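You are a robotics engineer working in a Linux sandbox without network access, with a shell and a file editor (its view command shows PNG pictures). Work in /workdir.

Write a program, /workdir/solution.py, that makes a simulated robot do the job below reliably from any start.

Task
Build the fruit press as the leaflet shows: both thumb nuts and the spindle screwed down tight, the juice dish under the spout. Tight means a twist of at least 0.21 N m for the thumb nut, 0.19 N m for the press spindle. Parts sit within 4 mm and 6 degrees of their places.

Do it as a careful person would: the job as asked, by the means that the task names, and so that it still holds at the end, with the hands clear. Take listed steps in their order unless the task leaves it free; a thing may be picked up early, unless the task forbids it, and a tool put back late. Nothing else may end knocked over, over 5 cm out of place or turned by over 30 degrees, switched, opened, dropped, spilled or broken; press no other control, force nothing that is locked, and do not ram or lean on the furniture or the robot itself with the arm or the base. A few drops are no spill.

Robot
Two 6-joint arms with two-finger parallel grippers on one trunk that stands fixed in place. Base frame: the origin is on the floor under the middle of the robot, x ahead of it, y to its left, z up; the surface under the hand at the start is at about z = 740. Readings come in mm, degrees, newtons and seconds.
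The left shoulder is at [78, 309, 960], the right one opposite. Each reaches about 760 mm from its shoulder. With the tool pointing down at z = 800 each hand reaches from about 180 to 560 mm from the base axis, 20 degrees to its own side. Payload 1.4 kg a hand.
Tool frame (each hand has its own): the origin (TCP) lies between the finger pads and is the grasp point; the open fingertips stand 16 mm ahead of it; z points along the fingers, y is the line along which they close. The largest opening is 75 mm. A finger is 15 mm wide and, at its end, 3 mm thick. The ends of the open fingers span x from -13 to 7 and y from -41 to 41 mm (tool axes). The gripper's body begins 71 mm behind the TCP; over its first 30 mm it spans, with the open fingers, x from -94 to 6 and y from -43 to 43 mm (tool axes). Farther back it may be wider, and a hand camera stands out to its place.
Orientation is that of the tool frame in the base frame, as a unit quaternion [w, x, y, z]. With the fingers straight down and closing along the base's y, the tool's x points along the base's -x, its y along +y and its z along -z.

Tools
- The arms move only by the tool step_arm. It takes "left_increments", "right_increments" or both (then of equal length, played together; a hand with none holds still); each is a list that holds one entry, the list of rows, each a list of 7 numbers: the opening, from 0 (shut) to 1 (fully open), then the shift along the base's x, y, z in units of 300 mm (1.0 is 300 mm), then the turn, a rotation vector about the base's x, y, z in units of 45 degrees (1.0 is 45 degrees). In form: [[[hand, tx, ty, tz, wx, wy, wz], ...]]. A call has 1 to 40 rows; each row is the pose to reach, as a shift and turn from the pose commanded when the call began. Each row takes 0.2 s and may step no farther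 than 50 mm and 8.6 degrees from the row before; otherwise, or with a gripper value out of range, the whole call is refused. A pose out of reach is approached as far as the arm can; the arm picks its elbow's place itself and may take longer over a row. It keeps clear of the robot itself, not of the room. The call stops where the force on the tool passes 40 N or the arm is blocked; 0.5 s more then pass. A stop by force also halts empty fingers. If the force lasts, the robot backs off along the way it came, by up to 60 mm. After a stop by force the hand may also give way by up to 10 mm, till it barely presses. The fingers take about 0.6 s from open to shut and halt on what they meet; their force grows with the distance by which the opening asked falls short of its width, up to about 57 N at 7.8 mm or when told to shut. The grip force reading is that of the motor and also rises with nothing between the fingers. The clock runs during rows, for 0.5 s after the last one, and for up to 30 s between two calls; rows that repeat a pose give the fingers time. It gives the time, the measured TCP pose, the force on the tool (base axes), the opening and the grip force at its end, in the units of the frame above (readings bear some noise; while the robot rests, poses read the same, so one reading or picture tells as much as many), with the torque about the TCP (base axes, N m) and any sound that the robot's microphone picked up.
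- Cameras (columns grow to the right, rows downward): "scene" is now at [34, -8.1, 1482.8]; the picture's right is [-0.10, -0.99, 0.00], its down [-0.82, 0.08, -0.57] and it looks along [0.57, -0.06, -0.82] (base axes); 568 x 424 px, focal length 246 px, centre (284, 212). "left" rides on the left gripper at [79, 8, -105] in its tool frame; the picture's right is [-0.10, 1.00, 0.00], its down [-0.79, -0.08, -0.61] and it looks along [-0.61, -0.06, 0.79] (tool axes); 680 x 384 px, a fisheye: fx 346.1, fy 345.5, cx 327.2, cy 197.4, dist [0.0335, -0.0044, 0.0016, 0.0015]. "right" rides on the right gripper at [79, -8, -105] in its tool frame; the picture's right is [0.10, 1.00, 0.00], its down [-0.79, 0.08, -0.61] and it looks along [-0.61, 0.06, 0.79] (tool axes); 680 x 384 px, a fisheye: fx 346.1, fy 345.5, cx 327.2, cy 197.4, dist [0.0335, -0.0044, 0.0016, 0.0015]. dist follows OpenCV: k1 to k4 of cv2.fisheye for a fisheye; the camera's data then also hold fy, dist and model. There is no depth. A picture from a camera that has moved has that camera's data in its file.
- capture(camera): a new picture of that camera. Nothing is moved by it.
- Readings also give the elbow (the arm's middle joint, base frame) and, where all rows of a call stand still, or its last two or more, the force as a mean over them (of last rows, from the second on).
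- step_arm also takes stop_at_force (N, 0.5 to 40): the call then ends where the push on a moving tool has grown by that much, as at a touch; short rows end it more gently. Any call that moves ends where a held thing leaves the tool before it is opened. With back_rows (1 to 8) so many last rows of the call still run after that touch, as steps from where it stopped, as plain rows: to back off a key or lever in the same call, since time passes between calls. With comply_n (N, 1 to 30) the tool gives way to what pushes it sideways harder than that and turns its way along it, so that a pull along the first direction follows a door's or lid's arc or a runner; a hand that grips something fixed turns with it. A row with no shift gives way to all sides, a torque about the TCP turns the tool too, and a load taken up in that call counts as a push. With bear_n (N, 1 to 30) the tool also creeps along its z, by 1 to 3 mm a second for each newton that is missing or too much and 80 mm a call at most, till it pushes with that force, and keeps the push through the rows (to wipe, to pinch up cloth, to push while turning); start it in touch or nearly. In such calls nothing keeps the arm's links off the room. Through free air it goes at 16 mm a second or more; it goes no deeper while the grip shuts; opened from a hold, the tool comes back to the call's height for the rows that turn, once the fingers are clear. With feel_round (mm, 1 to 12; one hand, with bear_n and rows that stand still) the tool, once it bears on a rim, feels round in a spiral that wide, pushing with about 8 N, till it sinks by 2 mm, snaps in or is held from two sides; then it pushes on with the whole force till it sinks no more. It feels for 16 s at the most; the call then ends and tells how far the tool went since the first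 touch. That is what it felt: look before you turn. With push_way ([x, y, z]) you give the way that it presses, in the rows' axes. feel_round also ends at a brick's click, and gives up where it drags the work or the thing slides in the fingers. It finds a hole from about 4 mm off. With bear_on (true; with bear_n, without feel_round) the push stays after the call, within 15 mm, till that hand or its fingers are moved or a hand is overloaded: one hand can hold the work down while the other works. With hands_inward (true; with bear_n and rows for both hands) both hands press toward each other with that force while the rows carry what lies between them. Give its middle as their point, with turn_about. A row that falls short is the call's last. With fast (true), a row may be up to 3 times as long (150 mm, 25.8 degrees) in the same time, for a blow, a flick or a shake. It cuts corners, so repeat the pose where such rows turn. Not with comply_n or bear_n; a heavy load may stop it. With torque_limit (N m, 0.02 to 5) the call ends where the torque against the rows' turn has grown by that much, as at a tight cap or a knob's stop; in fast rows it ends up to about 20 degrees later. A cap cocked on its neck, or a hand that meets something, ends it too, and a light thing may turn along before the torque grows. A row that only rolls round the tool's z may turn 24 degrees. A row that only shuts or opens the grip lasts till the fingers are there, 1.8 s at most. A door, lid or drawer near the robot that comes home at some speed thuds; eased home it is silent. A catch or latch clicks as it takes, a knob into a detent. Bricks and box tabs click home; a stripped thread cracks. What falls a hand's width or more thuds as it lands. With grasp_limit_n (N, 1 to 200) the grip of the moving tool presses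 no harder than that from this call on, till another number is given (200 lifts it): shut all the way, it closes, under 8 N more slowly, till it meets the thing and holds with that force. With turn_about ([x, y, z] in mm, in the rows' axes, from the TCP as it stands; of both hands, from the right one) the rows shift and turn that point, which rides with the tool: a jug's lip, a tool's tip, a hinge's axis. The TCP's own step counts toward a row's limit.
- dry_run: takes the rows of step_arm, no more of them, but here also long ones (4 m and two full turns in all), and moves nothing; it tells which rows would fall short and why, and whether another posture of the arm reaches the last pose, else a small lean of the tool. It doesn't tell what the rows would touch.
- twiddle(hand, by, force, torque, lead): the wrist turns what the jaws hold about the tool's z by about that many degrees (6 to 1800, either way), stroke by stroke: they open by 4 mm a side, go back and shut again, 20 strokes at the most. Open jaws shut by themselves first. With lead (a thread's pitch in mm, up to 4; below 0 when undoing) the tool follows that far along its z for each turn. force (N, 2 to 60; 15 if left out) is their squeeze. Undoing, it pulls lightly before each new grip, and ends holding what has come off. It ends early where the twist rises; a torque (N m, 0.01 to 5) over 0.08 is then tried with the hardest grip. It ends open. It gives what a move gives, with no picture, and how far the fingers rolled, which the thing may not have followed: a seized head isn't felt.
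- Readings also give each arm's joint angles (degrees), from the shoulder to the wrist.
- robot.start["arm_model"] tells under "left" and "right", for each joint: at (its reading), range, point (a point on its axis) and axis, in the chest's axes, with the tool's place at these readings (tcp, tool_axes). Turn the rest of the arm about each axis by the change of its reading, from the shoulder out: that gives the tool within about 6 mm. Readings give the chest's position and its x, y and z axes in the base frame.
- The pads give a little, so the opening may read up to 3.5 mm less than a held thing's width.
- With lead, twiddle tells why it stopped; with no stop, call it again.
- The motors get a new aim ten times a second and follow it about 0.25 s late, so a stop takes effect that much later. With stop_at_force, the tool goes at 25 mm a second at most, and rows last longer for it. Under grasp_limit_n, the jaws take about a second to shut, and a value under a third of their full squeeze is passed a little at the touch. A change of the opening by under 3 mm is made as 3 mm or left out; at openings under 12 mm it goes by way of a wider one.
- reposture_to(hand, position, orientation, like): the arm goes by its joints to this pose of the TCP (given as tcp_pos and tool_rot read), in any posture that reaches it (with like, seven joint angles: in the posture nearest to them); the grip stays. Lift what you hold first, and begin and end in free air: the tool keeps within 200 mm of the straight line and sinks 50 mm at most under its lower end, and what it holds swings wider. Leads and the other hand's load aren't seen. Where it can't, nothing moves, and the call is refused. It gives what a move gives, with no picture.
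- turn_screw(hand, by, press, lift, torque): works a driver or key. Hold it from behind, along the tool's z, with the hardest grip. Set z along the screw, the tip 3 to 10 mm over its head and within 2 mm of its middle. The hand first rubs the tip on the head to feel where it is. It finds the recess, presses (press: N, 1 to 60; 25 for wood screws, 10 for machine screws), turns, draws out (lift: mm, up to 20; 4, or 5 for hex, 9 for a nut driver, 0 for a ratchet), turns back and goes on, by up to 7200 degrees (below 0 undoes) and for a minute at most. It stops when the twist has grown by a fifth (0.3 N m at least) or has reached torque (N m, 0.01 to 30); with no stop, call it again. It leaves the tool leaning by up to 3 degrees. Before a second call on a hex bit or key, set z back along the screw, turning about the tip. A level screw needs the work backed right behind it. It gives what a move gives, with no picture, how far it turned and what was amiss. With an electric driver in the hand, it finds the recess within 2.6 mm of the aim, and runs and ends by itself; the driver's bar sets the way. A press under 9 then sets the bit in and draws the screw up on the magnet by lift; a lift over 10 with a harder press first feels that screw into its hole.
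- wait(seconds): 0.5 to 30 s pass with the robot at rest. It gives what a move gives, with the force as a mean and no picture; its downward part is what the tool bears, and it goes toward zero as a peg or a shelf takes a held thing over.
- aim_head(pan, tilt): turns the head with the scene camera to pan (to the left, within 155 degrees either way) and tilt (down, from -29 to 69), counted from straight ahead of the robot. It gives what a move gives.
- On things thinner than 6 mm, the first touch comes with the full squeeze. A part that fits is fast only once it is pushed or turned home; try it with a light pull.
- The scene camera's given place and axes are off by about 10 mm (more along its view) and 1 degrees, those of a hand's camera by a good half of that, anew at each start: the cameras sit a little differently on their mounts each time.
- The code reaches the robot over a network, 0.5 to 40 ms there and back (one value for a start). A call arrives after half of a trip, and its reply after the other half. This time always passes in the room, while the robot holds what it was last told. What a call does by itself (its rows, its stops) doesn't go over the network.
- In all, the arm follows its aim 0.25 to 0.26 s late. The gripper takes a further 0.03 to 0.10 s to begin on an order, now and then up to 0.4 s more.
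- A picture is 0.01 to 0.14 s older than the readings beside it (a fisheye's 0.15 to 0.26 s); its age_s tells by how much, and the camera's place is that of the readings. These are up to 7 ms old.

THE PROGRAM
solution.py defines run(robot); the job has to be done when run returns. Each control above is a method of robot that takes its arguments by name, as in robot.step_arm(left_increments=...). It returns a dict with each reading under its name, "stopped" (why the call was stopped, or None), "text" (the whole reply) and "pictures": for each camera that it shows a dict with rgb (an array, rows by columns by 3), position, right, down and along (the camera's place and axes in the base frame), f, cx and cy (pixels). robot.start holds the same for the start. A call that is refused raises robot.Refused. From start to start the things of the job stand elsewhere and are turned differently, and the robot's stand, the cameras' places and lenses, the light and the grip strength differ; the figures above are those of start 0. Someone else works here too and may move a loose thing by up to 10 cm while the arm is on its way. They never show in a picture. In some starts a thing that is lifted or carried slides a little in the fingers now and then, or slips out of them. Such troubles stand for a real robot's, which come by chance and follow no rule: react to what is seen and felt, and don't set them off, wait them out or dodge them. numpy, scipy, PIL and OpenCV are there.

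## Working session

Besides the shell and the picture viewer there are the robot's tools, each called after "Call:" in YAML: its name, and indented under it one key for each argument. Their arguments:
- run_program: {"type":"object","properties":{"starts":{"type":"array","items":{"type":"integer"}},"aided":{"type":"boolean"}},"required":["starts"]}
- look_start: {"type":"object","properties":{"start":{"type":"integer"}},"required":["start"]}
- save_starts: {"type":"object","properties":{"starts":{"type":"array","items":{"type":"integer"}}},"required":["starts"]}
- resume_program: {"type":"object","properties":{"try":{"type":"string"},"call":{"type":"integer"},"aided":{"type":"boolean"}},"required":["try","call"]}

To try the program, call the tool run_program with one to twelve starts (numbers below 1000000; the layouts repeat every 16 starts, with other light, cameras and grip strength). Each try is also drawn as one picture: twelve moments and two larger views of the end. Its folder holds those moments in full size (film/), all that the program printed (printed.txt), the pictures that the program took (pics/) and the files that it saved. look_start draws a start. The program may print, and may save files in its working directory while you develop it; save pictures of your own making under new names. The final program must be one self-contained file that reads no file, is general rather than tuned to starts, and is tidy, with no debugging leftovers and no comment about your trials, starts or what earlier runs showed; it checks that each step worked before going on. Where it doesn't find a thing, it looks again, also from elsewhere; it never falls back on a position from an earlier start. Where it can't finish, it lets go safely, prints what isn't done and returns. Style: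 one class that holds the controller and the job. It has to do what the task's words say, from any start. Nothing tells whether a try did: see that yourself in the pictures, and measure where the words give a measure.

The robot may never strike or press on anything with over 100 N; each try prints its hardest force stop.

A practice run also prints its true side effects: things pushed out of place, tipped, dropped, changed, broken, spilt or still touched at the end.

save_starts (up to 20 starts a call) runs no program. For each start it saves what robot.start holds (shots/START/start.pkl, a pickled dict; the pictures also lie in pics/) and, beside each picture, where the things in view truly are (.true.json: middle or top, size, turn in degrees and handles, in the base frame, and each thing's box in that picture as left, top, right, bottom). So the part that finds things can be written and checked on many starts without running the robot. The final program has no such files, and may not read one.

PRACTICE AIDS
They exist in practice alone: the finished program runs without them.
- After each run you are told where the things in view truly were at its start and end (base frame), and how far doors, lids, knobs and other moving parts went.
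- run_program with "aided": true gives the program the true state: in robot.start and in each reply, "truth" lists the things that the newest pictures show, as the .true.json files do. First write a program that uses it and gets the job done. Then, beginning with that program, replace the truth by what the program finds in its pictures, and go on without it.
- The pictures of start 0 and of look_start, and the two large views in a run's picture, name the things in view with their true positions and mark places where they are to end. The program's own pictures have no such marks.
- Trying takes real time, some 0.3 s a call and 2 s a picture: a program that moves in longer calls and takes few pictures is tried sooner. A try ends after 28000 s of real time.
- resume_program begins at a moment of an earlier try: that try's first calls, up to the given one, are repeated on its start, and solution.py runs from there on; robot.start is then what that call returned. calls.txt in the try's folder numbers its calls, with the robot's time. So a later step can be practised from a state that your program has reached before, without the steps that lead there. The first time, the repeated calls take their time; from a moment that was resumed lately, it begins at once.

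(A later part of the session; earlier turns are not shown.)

```bash
cd /workdir; cat src/f_hands.py
```

```text
    # -- planning a grasp -------------------------------------------------------------------------
    def merit(self, arm, room, poses, opening):
        """How comfortable a series of tool poses is; below zero it cannot be done."""
        postures = [self.posture_for(arm, t) for t in poses]
        least = min(7, min(slack(q) for q in postures) / 2 - 1.5)
        for q in postures:
            least = least if least < 0 else min(least, room(q, opening), max((q[2] - 33) / 2.4, q[2] / 60))
        return least

    def way_in(self, t):
        """The tool poses by which the hand comes to a grasp at t; the first gives a view of it."""
        return [shift(z=30) @ t @ shift(z=-30), shift(z=22) @ t @ shift(z=-10), shift(z=10) @ t, t]

    def at_seat(self, seat, way):
        """The pose of a part that is a step of way (in the press's axes) short of its seat."""
        return self.press() @ shift(*way) @ seat

    def placing(self, arm, room, place, grip, width):
        """The best merit of putting a part in its berth with a grip, and the seat turned to suit."""
        seats = [place.seat @ turn for turn in place.kind.seatings]
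        merits = [self.merit(arm, room, [self.at_seat(seat, way) @ grip for way in place.path[::-1]], width + 5)
                  for seat in seats]
        return max(merits), seats[int(np.argmax(merits))]

    def taking(self, arm, room, sort, grasp, width):
        merit = self.merit(arm, room, [*self.way_in(grasp)[::-1], shift(z=30) @ grasp], width + sort.spare)
        return merit if merit < 0 else min(merit, self.merit(arm, room, [grasp], width + 2))

    def placings(self, place, things, more=(), usable=None):
        """The arms and grips with which a part can be put in a berth, each with its merit and its seat."""
        options = []
        for arm in self.arms:
            room = self.roomer(arm, [*self.obstacles(*things), *more], alone=True)
            for rank, (grip, width, cost) in enumerate(place.kind.grips):
                if usable is None or (arm.side, rank) in usable:
                    merit, seat = self.placing(arm, room, place, grip, width)
                    options += [SimpleNamespace(arm=arm, rank=rank, grip=grip, width=width, room=merit, seat=seat,
                                                cost=cost + 0.01 * abs(lean(grip) - 150))] * int(merit > 0)
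        return options

    def plan_for(self, thing, options, takings, where=None):
        """The option that leaves the most room at both ends and a view of the thing, or None.

        takings remembers the merits of taking the thing; where is a pose to suppose for it.
        """
        where = thing.pose if where is None else where
        sort, solids, best = thing.kind, self.obstacles(thing), None
        rooms = {arm.side: self.roomer(arm, solids, alone=True) for arm in self.arms}
        for option, (number, turn) in itertools.product(options, enumerate(sort.turns)):
            arm, grasp, key = option.arm, where @ turn @ option.grip, (option.arm.side, option.rank, number)
            if key not in takings:
                takings[key] = self.taking(arm, rooms[arm.side], sort, grasp, option.width)
            score = (min(takings[key], option.room) + 0.15 * (takings[key] + option.room) - option.cost
                     - 1.5 / (0.2 + max(takings[key], 0)) + 3 * (arm.side * (where[1, 3] - self.state[1]) > 0))
            if takings[key] > 0 and (best is None or score > best.score):
                eye, points = apply(shift(z=10) @ grasp, arm.mount[:3, 3]), apply(grasp, [(0, 0, 2), (4, 0, 8)])
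                score -= 4 * hidden(solids, np.zeros((0, 4)), eye, points).mean()
                if best is None or score > best.score:
                    best = SimpleNamespace(**vars(option), thing=thing, turn=turn, score=score)
        return best

    def neighbours(self, place):
        """The solids of the staves that will stand beside a stave's slot."""
        return [s for turn in (-72, -36, 36, 72) if place.kind is STAVE
                for s in placed(STAVE.shape, self.press() @ spin(2, turn) @ place.seat).solids]

    def plan(self, place, things):
        """Choose a part for a berth, and how to take it, so that the other berths can still be filled."""
        later = [b for b in self.open_berths(place.kind) if b is not place]
        takings, table = [{} for _ in things], []
        for goal in [place, *later][:len(things)]:
            options = self.placings(goal, things, self.neighbours(goal) if table else ())
            table.append([self.plan_for(thing, options, known) for thing, known in zip(things, takings)])
        worth = np.array([[plan.score if plan else -30 for plan in plans] for plans in table], float)
        worth[0] *= np.where(worth[0] > -30, 3, 30)
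        return table[0][linear_sum_assignment(worth, maximize=True)[1][0]]

    def slot_order(self, slots):
        """The slots that would be hardest to reach among their neighbours come first, then the far ones."""
        def ease(slot):
            options = self.placings(slot, staves, self.neighbours(slot))
            plans = [self.plan_for(stave, options, known) for stave, known in zip(staves, takings)]
            best = max([plan.room - plan.cost for plan in plans if plan], default=-9)
            return min(best, 3) - 0.001 * (self.press() @ slot.seat)[0, 3]
        staves = self.loose(STAVE)
        takings = [{} for _ in staves]
        return sorted(slots, key=ease)

    def stations(self, thing):
        """Free places on and between the trays, as berths in which to set a thing down; those for standing first."""
        sort, stack, random = thing.kind, stacked(self.obstacles(thing)), np.random.default_rng(len(self.things))
        corners = np.vstack([apply(tray.pose, TRAY.shape.edges[:, :3])[:, :2] for tray in self.trays()])
        for way in sort.lies:
            for spot in random.uniform(corners.min(axis=0), corners.max(axis=0), (250, 2)):
                floor = shift(*spot, self.floor_at((*spot, 0)))
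                rest = floor @ spin(2, random.uniform(0, 360)) @ way.pose
                ground = np.vstack([apply(rest, sort.shape.edges[:, :3])[:, :2], spot])
                if gaps(stack, np.insert(ground, [2, 2], [floor[2, 3] + 12, 0], axis=1)).min() > 11:
                    yield berth(sort, inverse(self.press()) @ rest, 0, [], np.outer((20, 0), UP))

    def relay(self, thing, place, shun=None):
        """A plan for setting a thing down elsewhere, from where it can go on to a berth in one or two moves.

        It is not set down near the thing given as shun.
        """
        sort, takings = thing.kind, {}
        anyhow = [SimpleNamespace(arm=arm, rank=rank, grip=grip, width=width, room=0, cost=0)
                  for arm in self.arms for rank, (grip, width, _) in enumerate(sort.grips)]
        self.plan_for(thing, anyhow, takings)
        usable = {key[:2] for key, merit in takings.items() if merit > 0}
        goals, plans = [self.placings(place, [thing])], []
        for station in self.stations(thing) if usable else ():
            if shun and np.linalg.norm((self.press() @ station.seat - shun.pose)[:2, 3]) < 140:
                continue
            plan = self.plan_for(thing, self.placings(station, [thing], usable=usable), takings)
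            plans += [(plan, self.press() @ station.seat)] * int(plan is not None and plan.room > 0.8)
            if len(plans) == 60:
                break
        uprights = [station for station in self.stations(thing) if lean(station.seat) < 1]
        uprights = uprights[::1 + len(uprights) // 6]
        goals.append([option for station in uprights for option in self.placings(station, [thing])])
        for options in goals:
            onward = [(self.plan_for(thing, options, {}, rest), plan) for plan, rest in plans]
            pairs = [(min(then.score, plan.score + 6), plan) for then, plan in onward if then]
            if pairs:
                return max(pairs, key=lambda pair: pair[0])[1]
        return None

    # -- taking -----------------------------------------------------------------------------------
    def presence(self, view, thing, spread):
        """The fit of a thing near where it is thought to be, with the number of its edge samples that are in sight."""
        model = STANDING if thing.kind is STAVE and lean(thing.pose) < 30 else thing.shape
        others = placed(PRESS, self.press()).solids + self.solids(thing)
        return locate([view], model, thing.pose, spread, others), len(visible_edges(view, model, thing.pose, others))

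    def sight(self, plan, view, spread):
        """Correct the pose of the thing that the hand is about to take; gives the covariance that is left."""
        thing = plan.thing
        for wider in (1, 4):
            found, shown = self.presence(view, thing, wider * spread)
            log("sight", thing.kind.name, found.share, found.count, offset(thing.pose, found.pose)); keep(self, view, "pre", SimpleNamespace(kind=thing.kind, pose=found.pose, seat=None))
            if found.share > min(thing.kind.least - 0.05, 0.5) and found.count >= 10:
                roll = spin(2, bearing((inverse(thing.pose) @ found.pose)[:, 0]) * (thing.kind is SPINDLE))
                thing.pose, plan.grip, plan.seat = found.pose, inverse(roll) @ plan.grip, plan.seat @ roll
                return found.spread
            if shown < 25:
                return spread
        thing.sure = False
        raise RuntimeError("the %s is not where it was" % thing.kind.name)

    def approach(self, plan):
        """Bring the open hand over a thing, looking at it on the way; tells whether all lies as the plan supposed."""
        arm, thing, sort = plan.arm, plan.thing, plan.thing.kind
        thing.pose = thing.pose @ plan.turn
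        before = thing.pose @ plan.grip
        self.park(self.other(arm))
        self.go(arm, self.way_in(before)[0], min(plan.width + sort.spare, WIDEST))
        view = self.look(arm)
        spread = self.sight(plan, view, doubt_of(sort, thing.pose, 3.5, 3.5, 2, 1, 1, 2.5))
        for other in self.near(thing, 200):
            found, shown = self.presence(view, other, doubt_of(other.kind, other.pose, 4, 4, 2, 1, 1, 2))
            other.sure = shown < 45 or found.share > 0.22
        if (np.abs(offset(before, thing.pose @ plan.grip)) > (8, 8, 8, 12, 12, 12)).any() or not self.all_sure():
            return False
        thing.sure, before = False, thing.pose @ plan.grip
        if self.glide(arm, list(zip(self.way_in(before)[1:3], (6, 4))), stop_at_force=18):
            raise RuntimeError("the hand met something on its way to the %s" % sort.name)
        self.sight(plan, self.look(arm), 2 * spread + scatter(1, 1, 1, .3, .3, .5))
        thing.sure = (np.abs(offset(before, thing.pose @ plan.grip)) > (5, 5, 5, 9, 9, 9)).any()
        return not thing.sure

    def home_in(self, arm, goal):
        """Lower the hand to a pose, making up for what the soft joints leave undone."""
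        aim = shift(z=-1.5) @ goal
        for _ in range(3):
            if self.glide(arm, [(aim, 2)], stop_at_force=18):
                raise RuntimeError("the %s hand met something" % arm.name)
            miss = offset(goal, self.hand(arm))[:3]
            log(" home", miss)
            if np.abs(miss - 0.7 * UP).max() < 1.7:
                break
            aim = shift(*np.clip(-0.7 * miss, -4, 4)) @ aim

    def grasp(self, plan):
        """Shut the fingers on the thing that the hand has come to, and lift it."""
        arm, thing, sort = plan.arm, plan.thing, plan.thing.kind
        self.home_in(arm, thing.pose @ plan.grip)
        self.jaws(arm, 0, grasp_limit_n=sort.squeeze)
        pads = plan.grip @ shift(z=8)
        slip = offset(shift(z=8), inverse(self.hand(arm)) @ thing.pose @ pads)
        log("grasp", slip.round(1), "w", arm.opening)
        if not -4 - sort.wobble / 2 < arm.opening - plan.width < 2.5:
            raise RuntimeError("the fingers missed the %s" % sort.name)
        arm.grip, arm.load = nudge(shift(z=8), slip * (1, 0, 1, 0, 1, 0)) @ inverse(pads), thing
        arm.width, arm.burden = arm.opening, sort.weight
        self.state[GRIP], self.spread[GRIP], self.spread[:, GRIP] = 0, 0, 0
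        self.doubt_grip(arm, 1.5, 1.5, sort.wobble)
        under_spout = sort is DISH and np.linalg.norm(self.astray(arm, LATER_PARTS[-1].seat)[:2]) < 20
        out = shift(*self.press()[:3, 0] * -22 * under_spout) @ self.hand(arm)
        room = self.roomer(arm, self.obstacles())
        legs = [(out, 3)] * int(under_spout)
        for lift in (16, 24, 32, 50, 70, 90):
            t = shift(z=lift) @ out
            if slack(self.posture_for(arm, t)) < -2 or (lift > 32 and self.merit(arm, room, [t], arm.opening) <= 1):
                break
            legs.append((t, 4 if lift <= 32 else 10))
        if self.glide(arm, legs):
            raise RuntimeError("the %s did not come up" % sort.name)

    def covers(self, other, thing):
        """Whether another thing would be caught if this one were lifted."""
        points = np.vstack([apply(shift(z=lift) @ thing.pose, thing.shape.edges[:, :3]) for lift in range(4, 50, 8)])
        return gaps(stacked(placed(other.shape, other.pose).solids), np.insert(points, 3, 0, axis=1)).min() < 0

    def near(self, thing, reach):
        """The other loose parts within reach of a thing, the nearest first."""
        def distance(other):
            return np.linalg.norm((other.pose - thing.pose)[:2, 3])
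        others = [t for t in self.things if t is not thing and t.seat is None and t.kind.grips]
        return sorted([t for t in others if distance(t) < reach], key=distance)

    def choose(self, place):
        """A plan for the next move towards filling a berth, and whether it leads straight there."""
        things = self.loose(place.kind)
        free = [t for t in things if t.kind is STAVE or not any(self.covers(other, t) for other in self.near(t, 200))]
        fallen = [[thing] for thing in free if lean(thing.pose) > 30]
        for group in filter(None, [*fallen, [thing for thing in free if lean(thing.pose) <= 30]]):
            plan = self.plan(place, group)
            if plan:
                return plan, True
        moves = [(thing, place, None) for thing in free]
        for thing in things:
            others = sorted(self.near(thing, 150), key=lambda other: not self.covers(other, thing))
            moves += [(other, self.open_berths(other.kind)[0], thing) for other in others[:2]]
        for move in moves:
            plan = self.relay(*move)
            if plan:
                return plan, False
        things[0].sure = False
        raise RuntimeError("no grip suits the %s" % place.kind.name)

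    def fetch(self, place):
        """Take up a part for a berth, first moving it or its neighbours if no grip suits.

        Gives the plan that was followed, or None if there is no such part on the table.
        """
        for _ in range(6):
            if not self.loose(place.kind) or not self.all_sure():
                self.take_stock()
            if not self.loose(place.kind):
                return None
            plan, direct = self.choose(place)
            log("==", "" if direct else "RELAY", plan.thing.kind.name, plan.arm.name, "w", plan.width, "tilt", 180 - lean(plan.grip), "pinch", apply(plan.grip, (0, 0, 8)).round(), "room", plan.room, "at", plan.seat[:2, 3], "t", self.reading["time"])
            if self.approach(plan):
                self.grasp(plan)
                if direct:
                    return plan
                self.set_down(plan.arm, plan.seat)
        raise RuntimeError("the %s cannot be taken" % place.kind.name)

    def doubt_grip(self, arm, slide, swing, wobble):
        """Allow that the held thing has slid or swung between the pads, or has moved in a way that they resist."""
        carry, wobble = lever(self.grip(arm)[:3, 3] - 8 * UP), min(wobble, arm.load.kind.wobble)
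        self.spread[GRIP, GRIP] += carry @ scatter(slide, min(0.6 * wobble, 1), slide, wobble, swing, wobble) @ carry.T

    def holds(self, arm):
        return arm.load is not None and arm.opening > max(arm.width - 6, 4)

    # -- placing ----------------------------------------------------------------------------------
    def measure(self, arm, view):
        """Find the held thing and the press in the same picture."""
        if not self.holds(arm):
            raise RuntimeError("the %s has slipped out" % arm.load.kind.name)
        press = self.learn_press(view)
        log(' press', self.last_fit.share, self.last_fit.count)
        others = placed(PRESS, self.press()).solids + self.solids(arm.load)
        noise, spread = scatter(.15, .15, .4, .15, .15, .3), self.spread
        found = self.learn(view, arm.load.shape, lambda state: self.held(arm, state), noise, others, 0.5)
        log(" see", view.arm.name[0], press, found, self.last_fit.share, self.last_fit.count, "grip", self.state[GRIP].round(1), "sd", doubt(self, arm).round(1))
        if not found and (view.arm is arm or len(visible_edges(view, arm.load.shape, self.held(arm), others)) > 40):
            self.spread = spread.copy()
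            self.doubt_grip(arm, 4, 8, 6)
            found = self.learn(view, arm.load.shape, lambda state: self.held(arm, state), noise, others, 0.6)
            log(" wide", found, self.last_fit.share, self.last_fit.count, "grip", self.state[GRIP].round(1))
            self.spread = self.spread if found or view.arm is arm else spread
        keep(self, view, "hover", arm.load)
        return np.array([press, found], int)

    def hand_at(self, arm, seat, way):
        return self.at_seat(seat, way) @ inverse(self.grip(arm))

    def astray(self, arm, seat):
        """How far the held thing is from its seat, in the press's axes."""
        return offset(seat, inverse(self.press()) @ self.held(arm))

    def glance(self, arm):
        """See whether the held thing has slid in the fingers."""
        self.doubt_grip(arm, 1.3, 2.3, min(0.4 * arm.load.kind.wobble, 0.6))
        return self.measure(arm, self.look(arm))

    def bring(self, arm, seat, way):
        """Carry the held thing to a step of way short of its seat."""
        self.go(arm, self.hand_at(arm, seat, way), lifts=(18, 10, 30, 3))
        self.glance(arm)
        self.glide(arm, [(self.hand_at(arm, seat, way), 3)])

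    def line_up(self, arm, seat, way, marks):
        """Measure the held thing, which hovers a step of way short of its seat, from three sides."""
        for _ in range(3):
            found, shun = 0, bearing(self.camera(arm)[:3, 2] - self.camera(arm)[:3, 1])
            for _ in range(2):
                view = self.go_look(self.other(arm), apply(self.at_seat(seat, way), marks), 220, 0, 50, shun=shun)
                found += self.measure(arm, view)
                shun = bearing(view.place[:3, 2])
            aside, found = found[1], found + self.measure(arm, self.look(arm))
            log("lined up", self.astray(arm, seat).round(1))
            if not found.all() or (arm.load.kind is SPINDLE and not aside):
                break
            if (np.abs(self.astray(arm, seat) - np.append(way, (0, 0, 0))) < (7, 7, 9, 4, 4, 10)).all():
                return
            self.park(self.other(arm))
            self.bring(arm, seat, way)
        raise RuntimeError("the %s is not seen over its place" % arm.load.kind.name)

    def circle_down(self, arm, seat, high, low, sway, trim):
        """Lower the held thing between two heights over its seat, circling a little so that it finds its way."""
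        heights = np.linspace(high, low, 6 * round((high - low) / 3) + 1)
        ways = [sway * flat(60 * k) + height * UP for k, height in enumerate(heights[:-1])] + [low * UP]
        self.glide(arm, [(self.hand_at(arm, seat, way + trim), 3) for way in ways], stop_at_force=14)
        log("circled", self.astray(arm, seat).round(1), "trim", trim, "F", self.reading[arm.name + "_contact_force"])
        return self.astray(arm, seat)[:3]

    def enter(self, arm, place, seat):
        """Start the held thing into what receives it, and lower it to where it is let go."""
        rim, hover, inside = place.rim, (place.rim + 8) * UP, place.rim - place.depth
        self.bring(arm, seat, hover)
        for sway in (0.9, 1.4, 2.0, 2.6):
            self.line_up(arm, seat, hover, place.marks)
            self.glide(arm, [(self.hand_at(arm, seat, hover + 5 * UP), 3)])
            trim = np.clip(self.circle_down(arm, seat, rim + 11, rim + 5, sway, np.zeros(3)), -4, 4) * (-0.8, -0.8, 0)
            if self.circle_down(arm, seat, rim + 4, rim - 8, sway, trim)[2] > inside - 1:
                self.circle_down(arm, seat, rim - 8, rim - 11.5, sway, trim)
            self.glance(arm)
            if place.kind.thread:
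                self.measure(arm, self.look(self.other(arm)))
            log("entered", self.astray(arm, seat).round(1), "needs", inside)
            if self.astray(arm, seat)[2] < inside:
                break
            self.glide(arm, [(self.hand_at(arm, seat, hover + 3 * UP), 3)])
            self.doubt_grip(arm, 1, 2, 0.3)
        else:
            raise RuntimeError("the %s does not go in" % place.kind.name)
        if place.path[-1, 2] == 0:
            legs = [(self.hand_at(arm, seat, 10 * UP), 4), (self.hand_at(arm, seat, -3 * UP), 2)]
            self.glide(arm, legs, stop_at_force=12)
            log("down", self.astray(arm, seat).round(1))
            if self.astray(arm, seat)[2] > 8:
                raise RuntimeError("the %s does not go down" % place.kind.name)

    def slide_in(self, arm, place, seat):
        """Set the held thing down short of its seat and slide it there."""
        aside = place.path[0] * (1, 1, 0)
        self.bring(arm, seat, aside + 10 * UP)
        self.line_up(arm, seat, aside + 10 * UP, place.marks)
        self.glide(arm, [(self.hand_at(arm, seat, aside - 2.5 * UP), 2)], stop_at_force=12)
        aim = -1.0 * UP
        for _ in range(4):
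            self.glide(arm, [(self.hand_at(arm, seat, aim), 2)], stop_at_force=12)
            self.glance(arm)
            self.measure(arm, self.look(self.other(arm)))
            miss = self.astray(arm, seat)[:3]
            log("slid", miss)
            if np.linalg.norm(miss[:2]) < 1.3:
                return
            aim = aim - np.clip(0.8 * miss, -3, 3) * (1, 1, 0)

    def let_go(self, arm):
        """Open the fingers a little and draw them away."""
        thing, arm.burden = arm.load, 0.0
        if thing.kind.weight > 1:
            self.send(arm, [self.posture(arm)] * 3)
        self.jaws(arm, arm.opening + (6 if thing.kind is STAVE else 10))
        thing.pose, arm.load = self.held(arm), None
        self.withdraw(arm)

    def withdraw(self, arm):
        legs = zip(self.way_in(self.hand(arm))[2::-1], (3, 5, 8))
        self.glide(arm, list(itertools.takewhile(lambda leg: slack(self.posture_for(arm, leg[0])) > 0, legs)))

    def set_down(self, arm, seat):
        """Put the held thing on a free place, given in the press's frame."""
        thing = arm.load
        self.park(self.other(arm))
        self.bring(arm, seat, 12 * UP)
        self.glide(arm, [(self.hand_at(arm, seat, -4.5 * UP), 2)], stop_at_force=10)
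        log("set down", self.astray(arm, seat).round(1))
        self.let_go(arm)
        thing.pose[2, 3], thing.sure = (self.press() @ seat)[2, 3], True

    def put_away(self, arm):
        """Set the held thing down on the free place that is nearest to where it was taken from."""
        thing, grip, origin = arm.load, inverse(self.grip(arm)), inverse(self.press()) @ arm.load.pose
        self.glide(arm, [(t, 4) for t in (shift(z=lift) @ self.hand(arm) for lift in (15, 30))
                         if slack(self.posture_for(arm, t)) > 0], stop_at_force=18)
        room = self.roomer(arm, self.obstacles(), alone=True)
        for station in sorted(self.stations(thing),
                              key=lambda s: lean(s.seat) + np.linalg.norm((s.seat - origin)[:2, 3]) / 10):
            merit, seat = self.placing(arm, room, station, grip, arm.opening + 5)
            if merit > 1:
                return self.set_down(arm, seat)
        raise RuntimeError("there is no place to set the %s down" % thing.kind.name)

    def inspect(self, thing, views):
        """How far a thing lies from its seat, in the press's axes, or None if it is not seen there."""
        for view in views:
            self.learn_press(view)
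        start = self.where(thing)
        model = stave_shape(SLOT_DEPTH) if thing.kind is STAVE else thing.shape
        sizes = (.3, .3, 3, 1.5, 1.5, 1) if thing.kind is STAVE else (2.5, 2.5, 3, 2, 2, 1)
        result = locate(views, model, start, doubt_of(thing.kind, start, *sizes),
                        placed(PRESS, self.press()).solids + self.solids(thing))
        miss = offset(thing.seat, inverse(self.press()) @ result.pose)
        log("inspect", thing.kind.name, result.share, result.count, miss.round(1))
        for view in views: keep(self, view, "after", SimpleNamespace(kind=thing.kind, pose=result.pose, seat=None))
        return miss if result.share > 0.45 and result.count > 18 else None

    def seen_at(self, thing, reach):
        """How far a thing is from its seat, if it is seen there within reach, at once or from two more sides."""
        def good(miss):
            return miss is not None and np.linalg.norm(miss[:2]) < reach and (np.abs(miss[2:5]) < (5, 6, 6)).all()

        miss = self.inspect(thing, [self.look(arm) for arm in self.arms])
        if not good(miss):
            points = apply(self.where(thing), thing.shape.edges[::9, :3] * (1.2, 1.2, 1))
            miss = self.inspect(thing, [self.go_look(arm, points, 210, 0, 45, skip=[thing]) for arm in self.arms])
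        return miss if good(miss) else None

    def sits(self, thing):
        return self.seen_at(thing, 3.0 if thing.kind is DISH else 10 if thing.kind is HOOP else 4.5) is not None

    def centre(self, hoop):
        """Where the staves lean to one side, take the hoop together with one of them and shift it to the middle."""
        for _ in range(4):
            miss = self.seen_at(hoop, 10)
            if miss is None:
                raise RuntimeError("the hoop is not seen on the staves")
            if np.linalg.norm(miss[:2]) < 2.3:
                return
            choices = []
            for arm in self.arms:
                room = self.roomer(arm, self.obstacles(hoop), alone=True)
                grasps = [self.press() @ hoop.seat @ turn @ grip for turn in ROUND for grip, _, _ in HOOP.grips]
                choices += [(self.merit(arm, room, self.way_in(t), 36) - 0.02 * (180 - lean(t)), arm, t)
                            for t in grasps]
            _, arm, grasp = max(choices, key=lambda choice: choice[0])
            log("CENTRE", arm.name, 180 - lean(grasp))
            grasp, aside = inverse(self.press()) @ grasp, miss[:3] * (1, 1, 0)
            self.park(self.other(arm))
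            self.go(arm, self.way_in(self.at_seat(grasp, aside))[0], 36)
            self.learn_press(self.look(arm))
            self.glide(arm, list(zip(self.way_in(self.at_seat(grasp, aside))[1:3], (6, 4))), stop_at_force=14)
            self.home_in(arm, self.at_seat(grasp, aside))
            self.jaws(arm, 0, grasp_limit_n=12)
            log(" w", arm.opening)
            self.glide(arm, [(self.at_seat(grasp, -0.15 * aside - UP), 0.5)], stop_at_force=14)
            log(" at", offset(self.at_seat(grasp, 0 * UP), self.hand(arm)))
            self.jaws(arm, 32)
            self.withdraw(arm)
        raise RuntimeError("the hoop does not stay in the middle")
```

```bash
cd /workdir; cat src/e_robot.py
```

```text
# ---------------------------------------------------------------------------
# The controller and the job. A step that does not go as planned raises RuntimeError.
# ---------------------------------------------------------------------------
def scatter(*sizes):
    return np.diag(np.square(sizes).astype(float))


def doubt_of(sort, t, *sizes):
    """The covariance of a part's pose t; it is always unsure how the spindle's lobes are turned and how it dips."""
    turns = np.hstack([np.zeros((2, 3)), [14 * t[:3, 2], 6 * np.cross(UP, t[:3, 2])]]) * (sort is SPINDLE)
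    return scatter(*sizes) + turns.T @ turns


def beyond_doubt(sort, found):
    return found.share > sort.least + 0.08 and found.count > 80


def new_thing(sort, where):
    """A thing lies at pose, or, once it is in a berth, at seat in the press's frame."""
    return SimpleNamespace(kind=sort, shape=sort.shape, pose=where, seat=None, berth=None, sure=True)


SHORT = "out of reach"
OFFSETS, MOUNT, DRIFT, GRIP = slice(0, 6), slice(6, 12), slice(12, 18), slice(42, 48)
DRIFT_SIZES = np.array([0.5, 0.5, 0.5, 0.15, 0.15, 0.15])


class FruitPress:
    """The controller of both arms, and the job.

    A Kalman filter holds where the press stands and, for each arm, the offsets of its joint
    readings, the error of its camera's mount and a small drift that fades as the arm moves.
    All poses in the methods are true ones as far as that filter knows them.
    """

    def __init__(self, robot):
        self.robot, self.troubles = robot, (RuntimeError, np.linalg.LinAlgError, robot.Refused)
        self.state = np.array([0, 0, BLOCK_HEIGHT, 0, 0, -0.8] + [0] * 42)
        doubts = [1.2, .8, .8, 2.5, 1.8, 2.5, 5, 4, 6, .6, .6, .6, *DRIFT_SIZES]
        self.spread = scatter(15, 15, 3, 2, .25, .3, *doubts, *doubts, *[1] * 6)
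        self.left, self.right = self.arms = [
            SimpleNamespace(name=name, side=side, part=np.arange(18) + first, play=np.zeros(6), joints=None,
                            load=None, grip=None, width=0.0, burden=0.0, rests=5, asked=robot.start[name + "_opening"])
            for name, side, first in (("left", 1, 6), ("right", -1, 24))]
        self.things, self.unseen, self.losses, self.surveys = [], [], [], 0
        self.note(robot.start)
        for arm in self.arms:
            arm.command = arm.joints.copy()
            arm.mount = inverse(forward(arm.side, arm.joints)) @ given_place(robot.start["pictures"][arm.name])

    # -- readings and calibration -------------------------------------------------------------
    def note(self, reply):
        self.reading = reply
        for arm in self.arms:
            w, x, y, z = reply[arm.name + "_tool_rot"]
            arm.opening = reply[arm.name + "_opening"]
            self.note_pose(arm, pose(reply[arm.name + "_tcp_pos"], Rotation.from_quat([x, y, z, w]).as_matrix()),
                           np.delete(np.array(reply[arm.name + "_joint angles"], float), 2))
        return reply

    def note_pose(self, arm, read, listed):
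        joints = joints_for(arm.side, read)
        if joints is None or np.abs(joints - listed).max() > 2:
            joints = listed
        if arm.joints is not None:
            arm.play = np.clip(arm.play - (joints - arm.joints), -JOINT_PLAY, JOINT_PLAY)
            keep, drift = np.exp(-np.abs(joints - arm.joints).max() / 25), arm.part[DRIFT]
            self.state[drift] *= keep
            self.spread[drift] *= keep
            self.spread[:, drift] *= keep
            self.spread[drift, drift] += (1 - keep ** 2) * DRIFT_SIZES ** 2
        arm.joints = joints

    def press(self, state=None):
        state = self.state if state is None else state
        return shift(*state[:3]) @ spin(2, state[3])

    def trunk(self, state=None):
        roll, pitch = (self.state if state is None else state)[4:6]
        return shift(z=960) @ spin(0, roll) @ spin(1, pitch) @ shift(z=-960)

    def posture(self, arm, state=None):
        errors = (self.state if state is None else state)[arm.part]
        return arm.joints + arm.play + sag(arm.joints) + errors[OFFSETS]

    def hand(self, arm, state=None):
        errors = (self.state if state is None else state)[arm.part]
        return nudge(self.trunk(state) @ forward(arm.side, self.posture(arm, state)), errors[DRIFT])

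    def camera(self, arm, state=None):
        errors = (self.state if state is None else state)[arm.part]
        return self.hand(arm, state) @ nudge(arm.mount, errors[MOUNT])

    def grip(self, arm, state=None):
        """The pose of the held thing in the tool's frame."""
        return nudge(arm.grip, (self.state if state is None else state)[GRIP])

    def held(self, arm, state=None):
        return self.hand(arm, state) @ self.grip(arm, state)

    def where(self, thing):
        for arm in self.arms:
            if arm.load is thing:
                return self.held(arm)
        return thing.pose if thing.seat is None else self.press() @ thing.seat

    def other(self, arm):
        return self.right if arm is self.left else self.left

    def solids(self, *skip):
        known = [t for t in self.things if not any(t is s for s in skip)]
        return [s for thing in known for s in placed(shape((), thing.shape.solids), self.where(thing)).solids]

    def balls(self, arm):
        return moved_balls(np.vstack(arm_balls(arm.side, self.posture(arm), arm.opening)), self.trunk())

    def look(self, arm):
        """A picture from the hand's camera, taken at rest."""
        for _ in range(3):
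            before = forward(arm.side, arm.joints)
            time.sleep(0.3)
            picture = self.robot.capture(camera=arm.name)["pictures"][arm.name]
            self.note_pose(arm, given_place(picture) @ inverse(arm.mount), arm.joints)
            if np.abs(offset(before, forward(arm.side, arm.joints))).max() < 0.35:
                break
        return self.view_of(arm, picture)

    def view_of(self, arm, picture):
        view = make_view(picture, self.camera(arm))
        balls = np.vstack([self.balls(a) for a in self.arms])
        view.arm = arm
        view.cover = balls[np.linalg.norm(balls[:, :3] - view.place[:3, 3], axis=1) > balls[:, 3] + 25]
        return view

    def learn(self, view, thing, where, noise, others=(), least=0.55, count=15):
        """Fit a thing whose pose where(state) the filter predicts, and correct the filter by it."""
        def seen(state):
            return view.place @ inverse(self.camera(view.arm, state)) @ where(state)

        start = seen(self.state)
        rates = np.column_stack([offset(start, seen(self.state + 0.01 * e)) * 100 for e in np.eye(48)])
        spread = rates @ self.spread @ rates.T + noise
        result = self.last_fit = locate([view], thing, start, spread, others)
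        if result.share < least or result.count < count:
            return False
        gain = self.spread @ rates.T @ np.linalg.inv(spread)
        miss, before = offset(start, result.pose), self.state.copy()
        for _ in range(2):
            self.state = before + gain @ miss
            miss = offset(seen(self.state), result.pose) + rates @ (self.state - before)
        self.spread += gain @ (result.spread - spread) @ gain.T
        view.place = self.camera(view.arm)
        return True

    def learn_fingers(self, view):
        view.cover, cover = view.cover[:0], view.cover
        found = self.learn(view, finger_shape(view.arm.opening), lambda state: self.hand(view.arm, state),
                           scatter(.5, .3, .6, .4, .4, .4), least=0.7)
        view.place, view.cover = self.camera(view.arm), cover
        return found

    def learn_press(self, view):
        beams = [thing for thing in self.things if thing.kind is BEAM and thing.seat is not None]
        model = join(PRESS, *(placed(beam.shape, beam.seat) for beam in beams))
        return self.learn(view, model, self.press, scatter(.2, .2, .2, .1, .1, .1), self.solids(*beams))

    # -- moving ---------------------------------------------------------------------------------
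    def posture_for(self, arm, t):
        return joints_for(arm.side, inverse(self.trunk()) @ nudge(t, -self.state[arm.part[DRIFT]]))

    def give(self, arm, q):
        """How far the weight that the hand bears pushes the joints off their command."""
        if not arm.burden:
            return 0
        return droop(arm.side, q, apply(self.grip(arm), (0, 0, 10)), -arm.burden * self.trunk()[2, :3])

    def send(self, arm, postures, opening=None, **options):
        """Play postures as rows, taking up the joints' play; tells why it stopped, if it did."""
        opening = arm.asked if opening is None else opening
        play, last, motors = arm.play, self.posture(arm), [arm.command]
        for q in postures:
            if q is None:
                raise RuntimeError("a pose is out of reach")
            play = np.where(np.abs(q - last) > 0.03, -np.sign(q - last) * JOINT_PLAY, play)
            last = np.where(np.abs(q - last) > 0.03, q, last)
            aim = q - play - sag(q) - self.state[arm.part[OFFSETS]] - self.give(arm, q)
            count = np.ceil(strides(arm.side, [motors[-1], aim], 48, 8.3)[0])
            motors += list(np.linspace(motors[-1], aim, int(count) + 1)[1:])
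        for first in range(1, len(motors), 40):
            origin, batch = forward(arm.side, arm.command), motors[first:first + 40]
            rows = [[float(np.clip(opening / WIDEST, 0, 1)),
                     *(offset(origin, forward(arm.side, q)) / (300, 300, 300, 45, 45, 45)).tolist()] for q in batch]
            reply = self.note(self.robot.step_arm(**{arm.name + "_increments": [rows]}, **options))
            arm.command, arm.asked = batch[-1], opening
            if "left the tool" in reply["text"]:
                arm.width, arm.burden = np.inf, 0.0
            if reply["stopped"] or SHORT in reply["text"]:
                self.anchor(arm, afresh=True)
                return reply["stopped"] or SHORT
        return None

    def anchor(self, arm, afresh=False):
        """Rows count from the motors' aim, which is not read out: average it from where the arm rests."""
        arm.rests = 1 if afresh else min(arm.rests + 1, 10)
        arm.command = arm.command + (arm.joints - self.give(arm, arm.joints) - arm.command) / arm.rests

    def line_to(self, arm, start, goal, pace):
        """Postures along a straight line, pace mm (and a third as many degrees) apart."""
        step = offset(start, goal)
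        count = np.ceil(max(np.linalg.norm(step[:3]) / pace, np.linalg.norm(step[3:]) / min(pace / 3, 7), 1))
        return [self.posture_for(arm, nudge(start, step * k / count)) for k in np.arange(count) + 1]

    def glide(self, arm, legs, opening=None, **options):
        """Go along straight legs, each given by its end and its pace."""
        starts = [self.hand(arm)] + [end for end, _ in legs]
        return self.send(arm, [q for start, leg in zip(starts, legs) for q in self.line_to(arm, start, *leg)],
                         opening, **options)

    def jaws(self, arm, opening, **options):
        row = [float(np.clip(opening / WIDEST, 0, 1)), 0, 0, 0, 0, 0, 0]
        if self.note(self.robot.step_arm(**{arm.name + "_increments": [[row] * 2]}, **options))["stopped"]:
            self.anchor(arm, afresh=True)
        arm.asked = opening

    def obstacles(self, *skip):
        return (placed(SURROUNDINGS, shift(z=self.state[2])).solids + placed(PRESS, self.press()).solids
                + self.solids(*skip, self.left.load, self.right.load) + self.unseen)

    def roomer(self, arm, solids, alone=False):
        """A function that tells how much room a posture leaves around the arm and its load.

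        With alone, the load is left out and the other arm is taken to be parked.
        """
        planes, others, trunk = stacked(solids), self.balls(self.other(arm)), self.trunk()
        if alone:
            others = np.vstack(arm_balls(-arm.side, joints_for(-arm.side, resting(-arm.side)), WIDEST))
        elif self.other(arm).load is not None:
            t = self.hand(self.other(arm))
            others = np.vstack([others, moved_balls(others, shift(*0.7 * (self.way_in(t)[0] - t)[:3, 3]))])
        load = np.zeros((0, 4))
        if arm.load is not None and not alone:
            points = np.vstack([arm.load.shape.edges[:, :3] * (1, 1, k) for k in (0, 1)])
            points = points[np.unique((points / 7).round(), axis=0, return_index=True)[1]]
            load = np.insert(apply(self.grip(arm), points), 3, 0, axis=1)

        def room(q, opening):
            if slack(q) < 0:
                return -np.inf
            hand, lower, upper = (moved_balls(b, trunk) for b in arm_balls(arm.side, q, opening))
            hand = np.vstack([hand, moved_balls(load, trunk @ forward(arm.side, q))])
            balls = np.vstack([hand, lower])
            return min((gaps(planes, balls) - 0.15 * balls[:, 3]).min(), apart(balls, others) - 30,
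                       apart(hand, upper) - 15)
        return room

    def spaced(self, arm, corners, pace):
        """Postures through the corners, eased at both ends; pace(q) is the length of a row there."""
        fine = [corners[0]]
        for a, b in zip(corners, corners[1:]):
            fine += list(np.linspace(a, b, int(np.abs(b - a).max() / 4) + 2)[1:])
        paces = np.array([pace(q) for q in fine], float)
        paces = np.minimum(paces[1:], paces[:-1])
        rows = np.maximum(strides(arm.side, fine, paces, np.minimum(paces / 4, 7)),
                          np.abs(np.diff(fine, axis=0)).max(axis=1) / 10)
        marks = np.concatenate([[0], np.cumsum(rows)])
        shares = np.ones(int(marks[-1]) + 4)
        shares[[0, -2, -1]] = 0.5, 0.4, 0.1
        at = np.cumsum(shares) / shares.sum() * marks[-1]
        return np.column_stack([np.interp(at, marks, column) for column in np.transpose(fine)])

    def way_out(self, arm, q, room):
        """Postures from q straight out of a narrow place: upward, or else also back towards the arm."""
        t, first = forward(arm.side, q), room(q)
        best = min(first, 18), [q]
        for direction in (UP, unit(UP - t[:3, 2]), unit(UP - 0.5 * flat(self.facing(arm, t[:3, 3])))):
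            way = [q]
            while best[0] < 14 and len(way) < 13:
                way = [*way, joints_for(arm.side, shift(*10 * len(way) * direction) @ t)]
                gap = room(way[-1]) if slack(way[-1]) > 1 else -np.inf
                if gap < min(first, 8) - 1:
                    break
                best = max(best, (gap - 0.2 * len(way), way), key=lambda pair: pair[0])
        return best[1]

    def route(self, arm, goal, room):
        """The corners of a way to a posture that keeps high and clear of everything, or None."""
        out, down = self.way_out(arm, self.posture(arm), room), self.way_out(arm, goal, room)[::-1]
        start, goal, rest = out[-1], down[0], joints_for(arm.side, resting(arm.side))
        ends = np.array([room(start), room(goal)])
        tools = np.array([forward(arm.side, q)[:3, 3] for q in (start, goal)])
        hang = 0 if arm.load is None else max(self.hand(arm)[2, 3] - self.held(arm)[2, 3] - 15, 0)

        def free(q, high, widening):
            here = forward(arm.side, q)[:3, 3]
            away = np.linalg.norm(tools - here, axis=1)
            return (here[2] > min(high, *(tools[:, 2] + 0.4 * away - 15))
                    and slack(q) > min(slack(start), slack(goal), 6) - 1
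                    and room(q) > min(14, *(ends + widening * away - 1.5)))

        random = np.random.default_rng(0)
        for attempt in range(500):
            lifts = random.normal(size=(2, 6)) * (0.3, 0.5, 0.5, 0.5, 0.4, 0.3) - (0, 1, 0, 0, 0, 0)
            shares = np.sort(random.random(2)) if attempt % 2 else np.array([0.05, 0.95])
            middles = start + shares[:, None] * (goal - start)
            if attempt > 40 and attempt % 4 > 1:
                middles += (rest - middles) * random.random((2, 1)) + lifts * 10 * random.random()
            else:
                middles += lifts * min(attempt / 4, 35)
            path = self.spaced(arm, [start, *middles, goal], lambda q: 12)
            demands = (self.state[2] + 50 + hang, 0.35) if attempt < 250 else (self.state[2] - 60, 0.15)
            if all(free(q, *demands) for q in path[random.permutation(len(path))]):
                return [*out, *middles, *down]
        return None

    def travel(self, arm, goals, opening=None):
        """Go round the obstacles to the first of some poses to which there is a way; tells whether it got to one."""
        widest = max(arm.opening, arm.asked if opening is None else opening)
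        room = functools.partial(self.roomer(arm, self.obstacles()), opening=widest)
        for t, goal in ((t, self.posture_for(arm, t)) for t in goals):
            corners = slack(goal) > 0 and self.route(arm, goal, room)
            if not corners:
                log("no way", arm.name)
                continue
            way = self.spaced(arm, corners, lambda q: np.clip(1.3 * room(q), 8, 40 if arm.load is None else 30))
            stopped = self.send(arm, [*way, goal], opening)
            if not stopped and not self.arrives(arm, t):
                log("MISSED", arm.name, offset(t, self.hand(arm)), arm.joints, self.reading[arm.name + "_contact_force"]); [keep(self, self.look(a), "missed") for a in self.arms]; self.robot.capture(camera="scene")
                self.send(arm, way[::-1])
                self.anchor(arm, afresh=True)
                raise RuntimeError("the %s arm did not get where it was sent" % arm.name)
            if stopped and stopped != SHORT:
                raise RuntimeError("the %s arm was stopped on its way" % arm.name)
            if self.arrives(arm, t):
                self.anchor(arm)
                return True
        return False

    def arrives(self, arm, t):
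        """Whether the hand is at a pose, or gets there within a second."""
        if np.linalg.norm((self.hand(arm) - t)[:3, 3]) > 10:
            log("late", arm.name, offset(t, self.hand(arm)))
            self.note(self.robot.wait(seconds=1))
        return np.linalg.norm((self.hand(arm) - t)[:3, 3]) < 20

    def go(self, arm, goal, opening=None, lifts=(0,)):
        """Travel to a pose, raised by the first of the lifts that can be reached."""
        if not self.travel(arm, [shift(z=lift) @ goal for lift in lifts], opening):
            raise RuntimeError("there is no free way for the %s arm" % arm.name)

    def park(self, arm):
        """Take an arm to its rest, if need be after the other one."""
        if np.abs(offset(self.hand(arm), resting(arm.side))).max() > 15 and not self.travel(arm, [resting(arm.side)]):
            if self.other(arm).load is None:
                self.go(self.other(arm), resting(-arm.side))
            self.go(arm, resting(arm.side))

    # -- looking --------------------------------------------------------------------------------
    def lookout(self, arm, point, distance, heading, slant):
        """The tool pose from which the camera sees point, slant degrees off straight down."""
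        t = tool((0, 0, 0), heading, slant - 24)
        way = np.sin(np.radians(slant)) * flat(heading) - np.cos(np.radians(slant)) * UP
        t[:3, 3] = point - distance * way - apply(t, arm.mount[:3, 3])
        return t

    def facing(self, arm, point):
        return bearing(np.asarray(point)[:2] - (60, 300 * arm.side))

    def go_look(self, arm, points, distance, swing=0.0, slant=40.0, skip=(), shun=None):
        """Take a picture of the points from as near to the wished side as room and sight allow.

        With shun, a heading, the camera rather looks across that heading than along it.
        """
        points = np.atleast_2d(points)
        middle = points.mean(axis=0)
        solids = placed(PRESS, self.press()).solids + self.solids(*skip, self.left.load, self.right.load)
        room = self.roomer(arm, self.obstacles())
        cover, ahead = self.balls(self.other(arm)), self.facing(arm, middle) + swing
        choices = [(abs(turn) + 1.5 * abs(tip) + 0.4 * more
                    + (0 if shun is None else 150 * (flat(ahead + turn) @ flat(shun)) ** 2), turn, tip, more)
                   for turn, tip, more in itertools.product(range(-105, 106, 15), range(-30, 41, 10), FARTHER)]
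        places = {}
        for cost, turn, tip, more in sorted(choices):
            if cost > min([best for best, _ in places.values()], default=np.inf) + 45:
                break
            t = self.lookout(arm, middle, distance + more, ahead + turn, slant + tip)
            q = self.posture_for(arm, t)
            if cost < places.get(turn, [np.inf])[0] and slack(q) > 7 and room(q, WIDEST) > 15:
                cost += 300 * hidden(solids, cover, apply(t, arm.mount[:3, 3]), points).mean()
                if cost < places.get(turn, [np.inf])[0]:
                    places[turn] = cost, t
        ranked = [t for _, t in sorted(places.values(), key=lambda place: place[0])]
        self.travel(arm, ranked[:4], WIDEST if arm.load is None else None)
        return self.look(arm)
```

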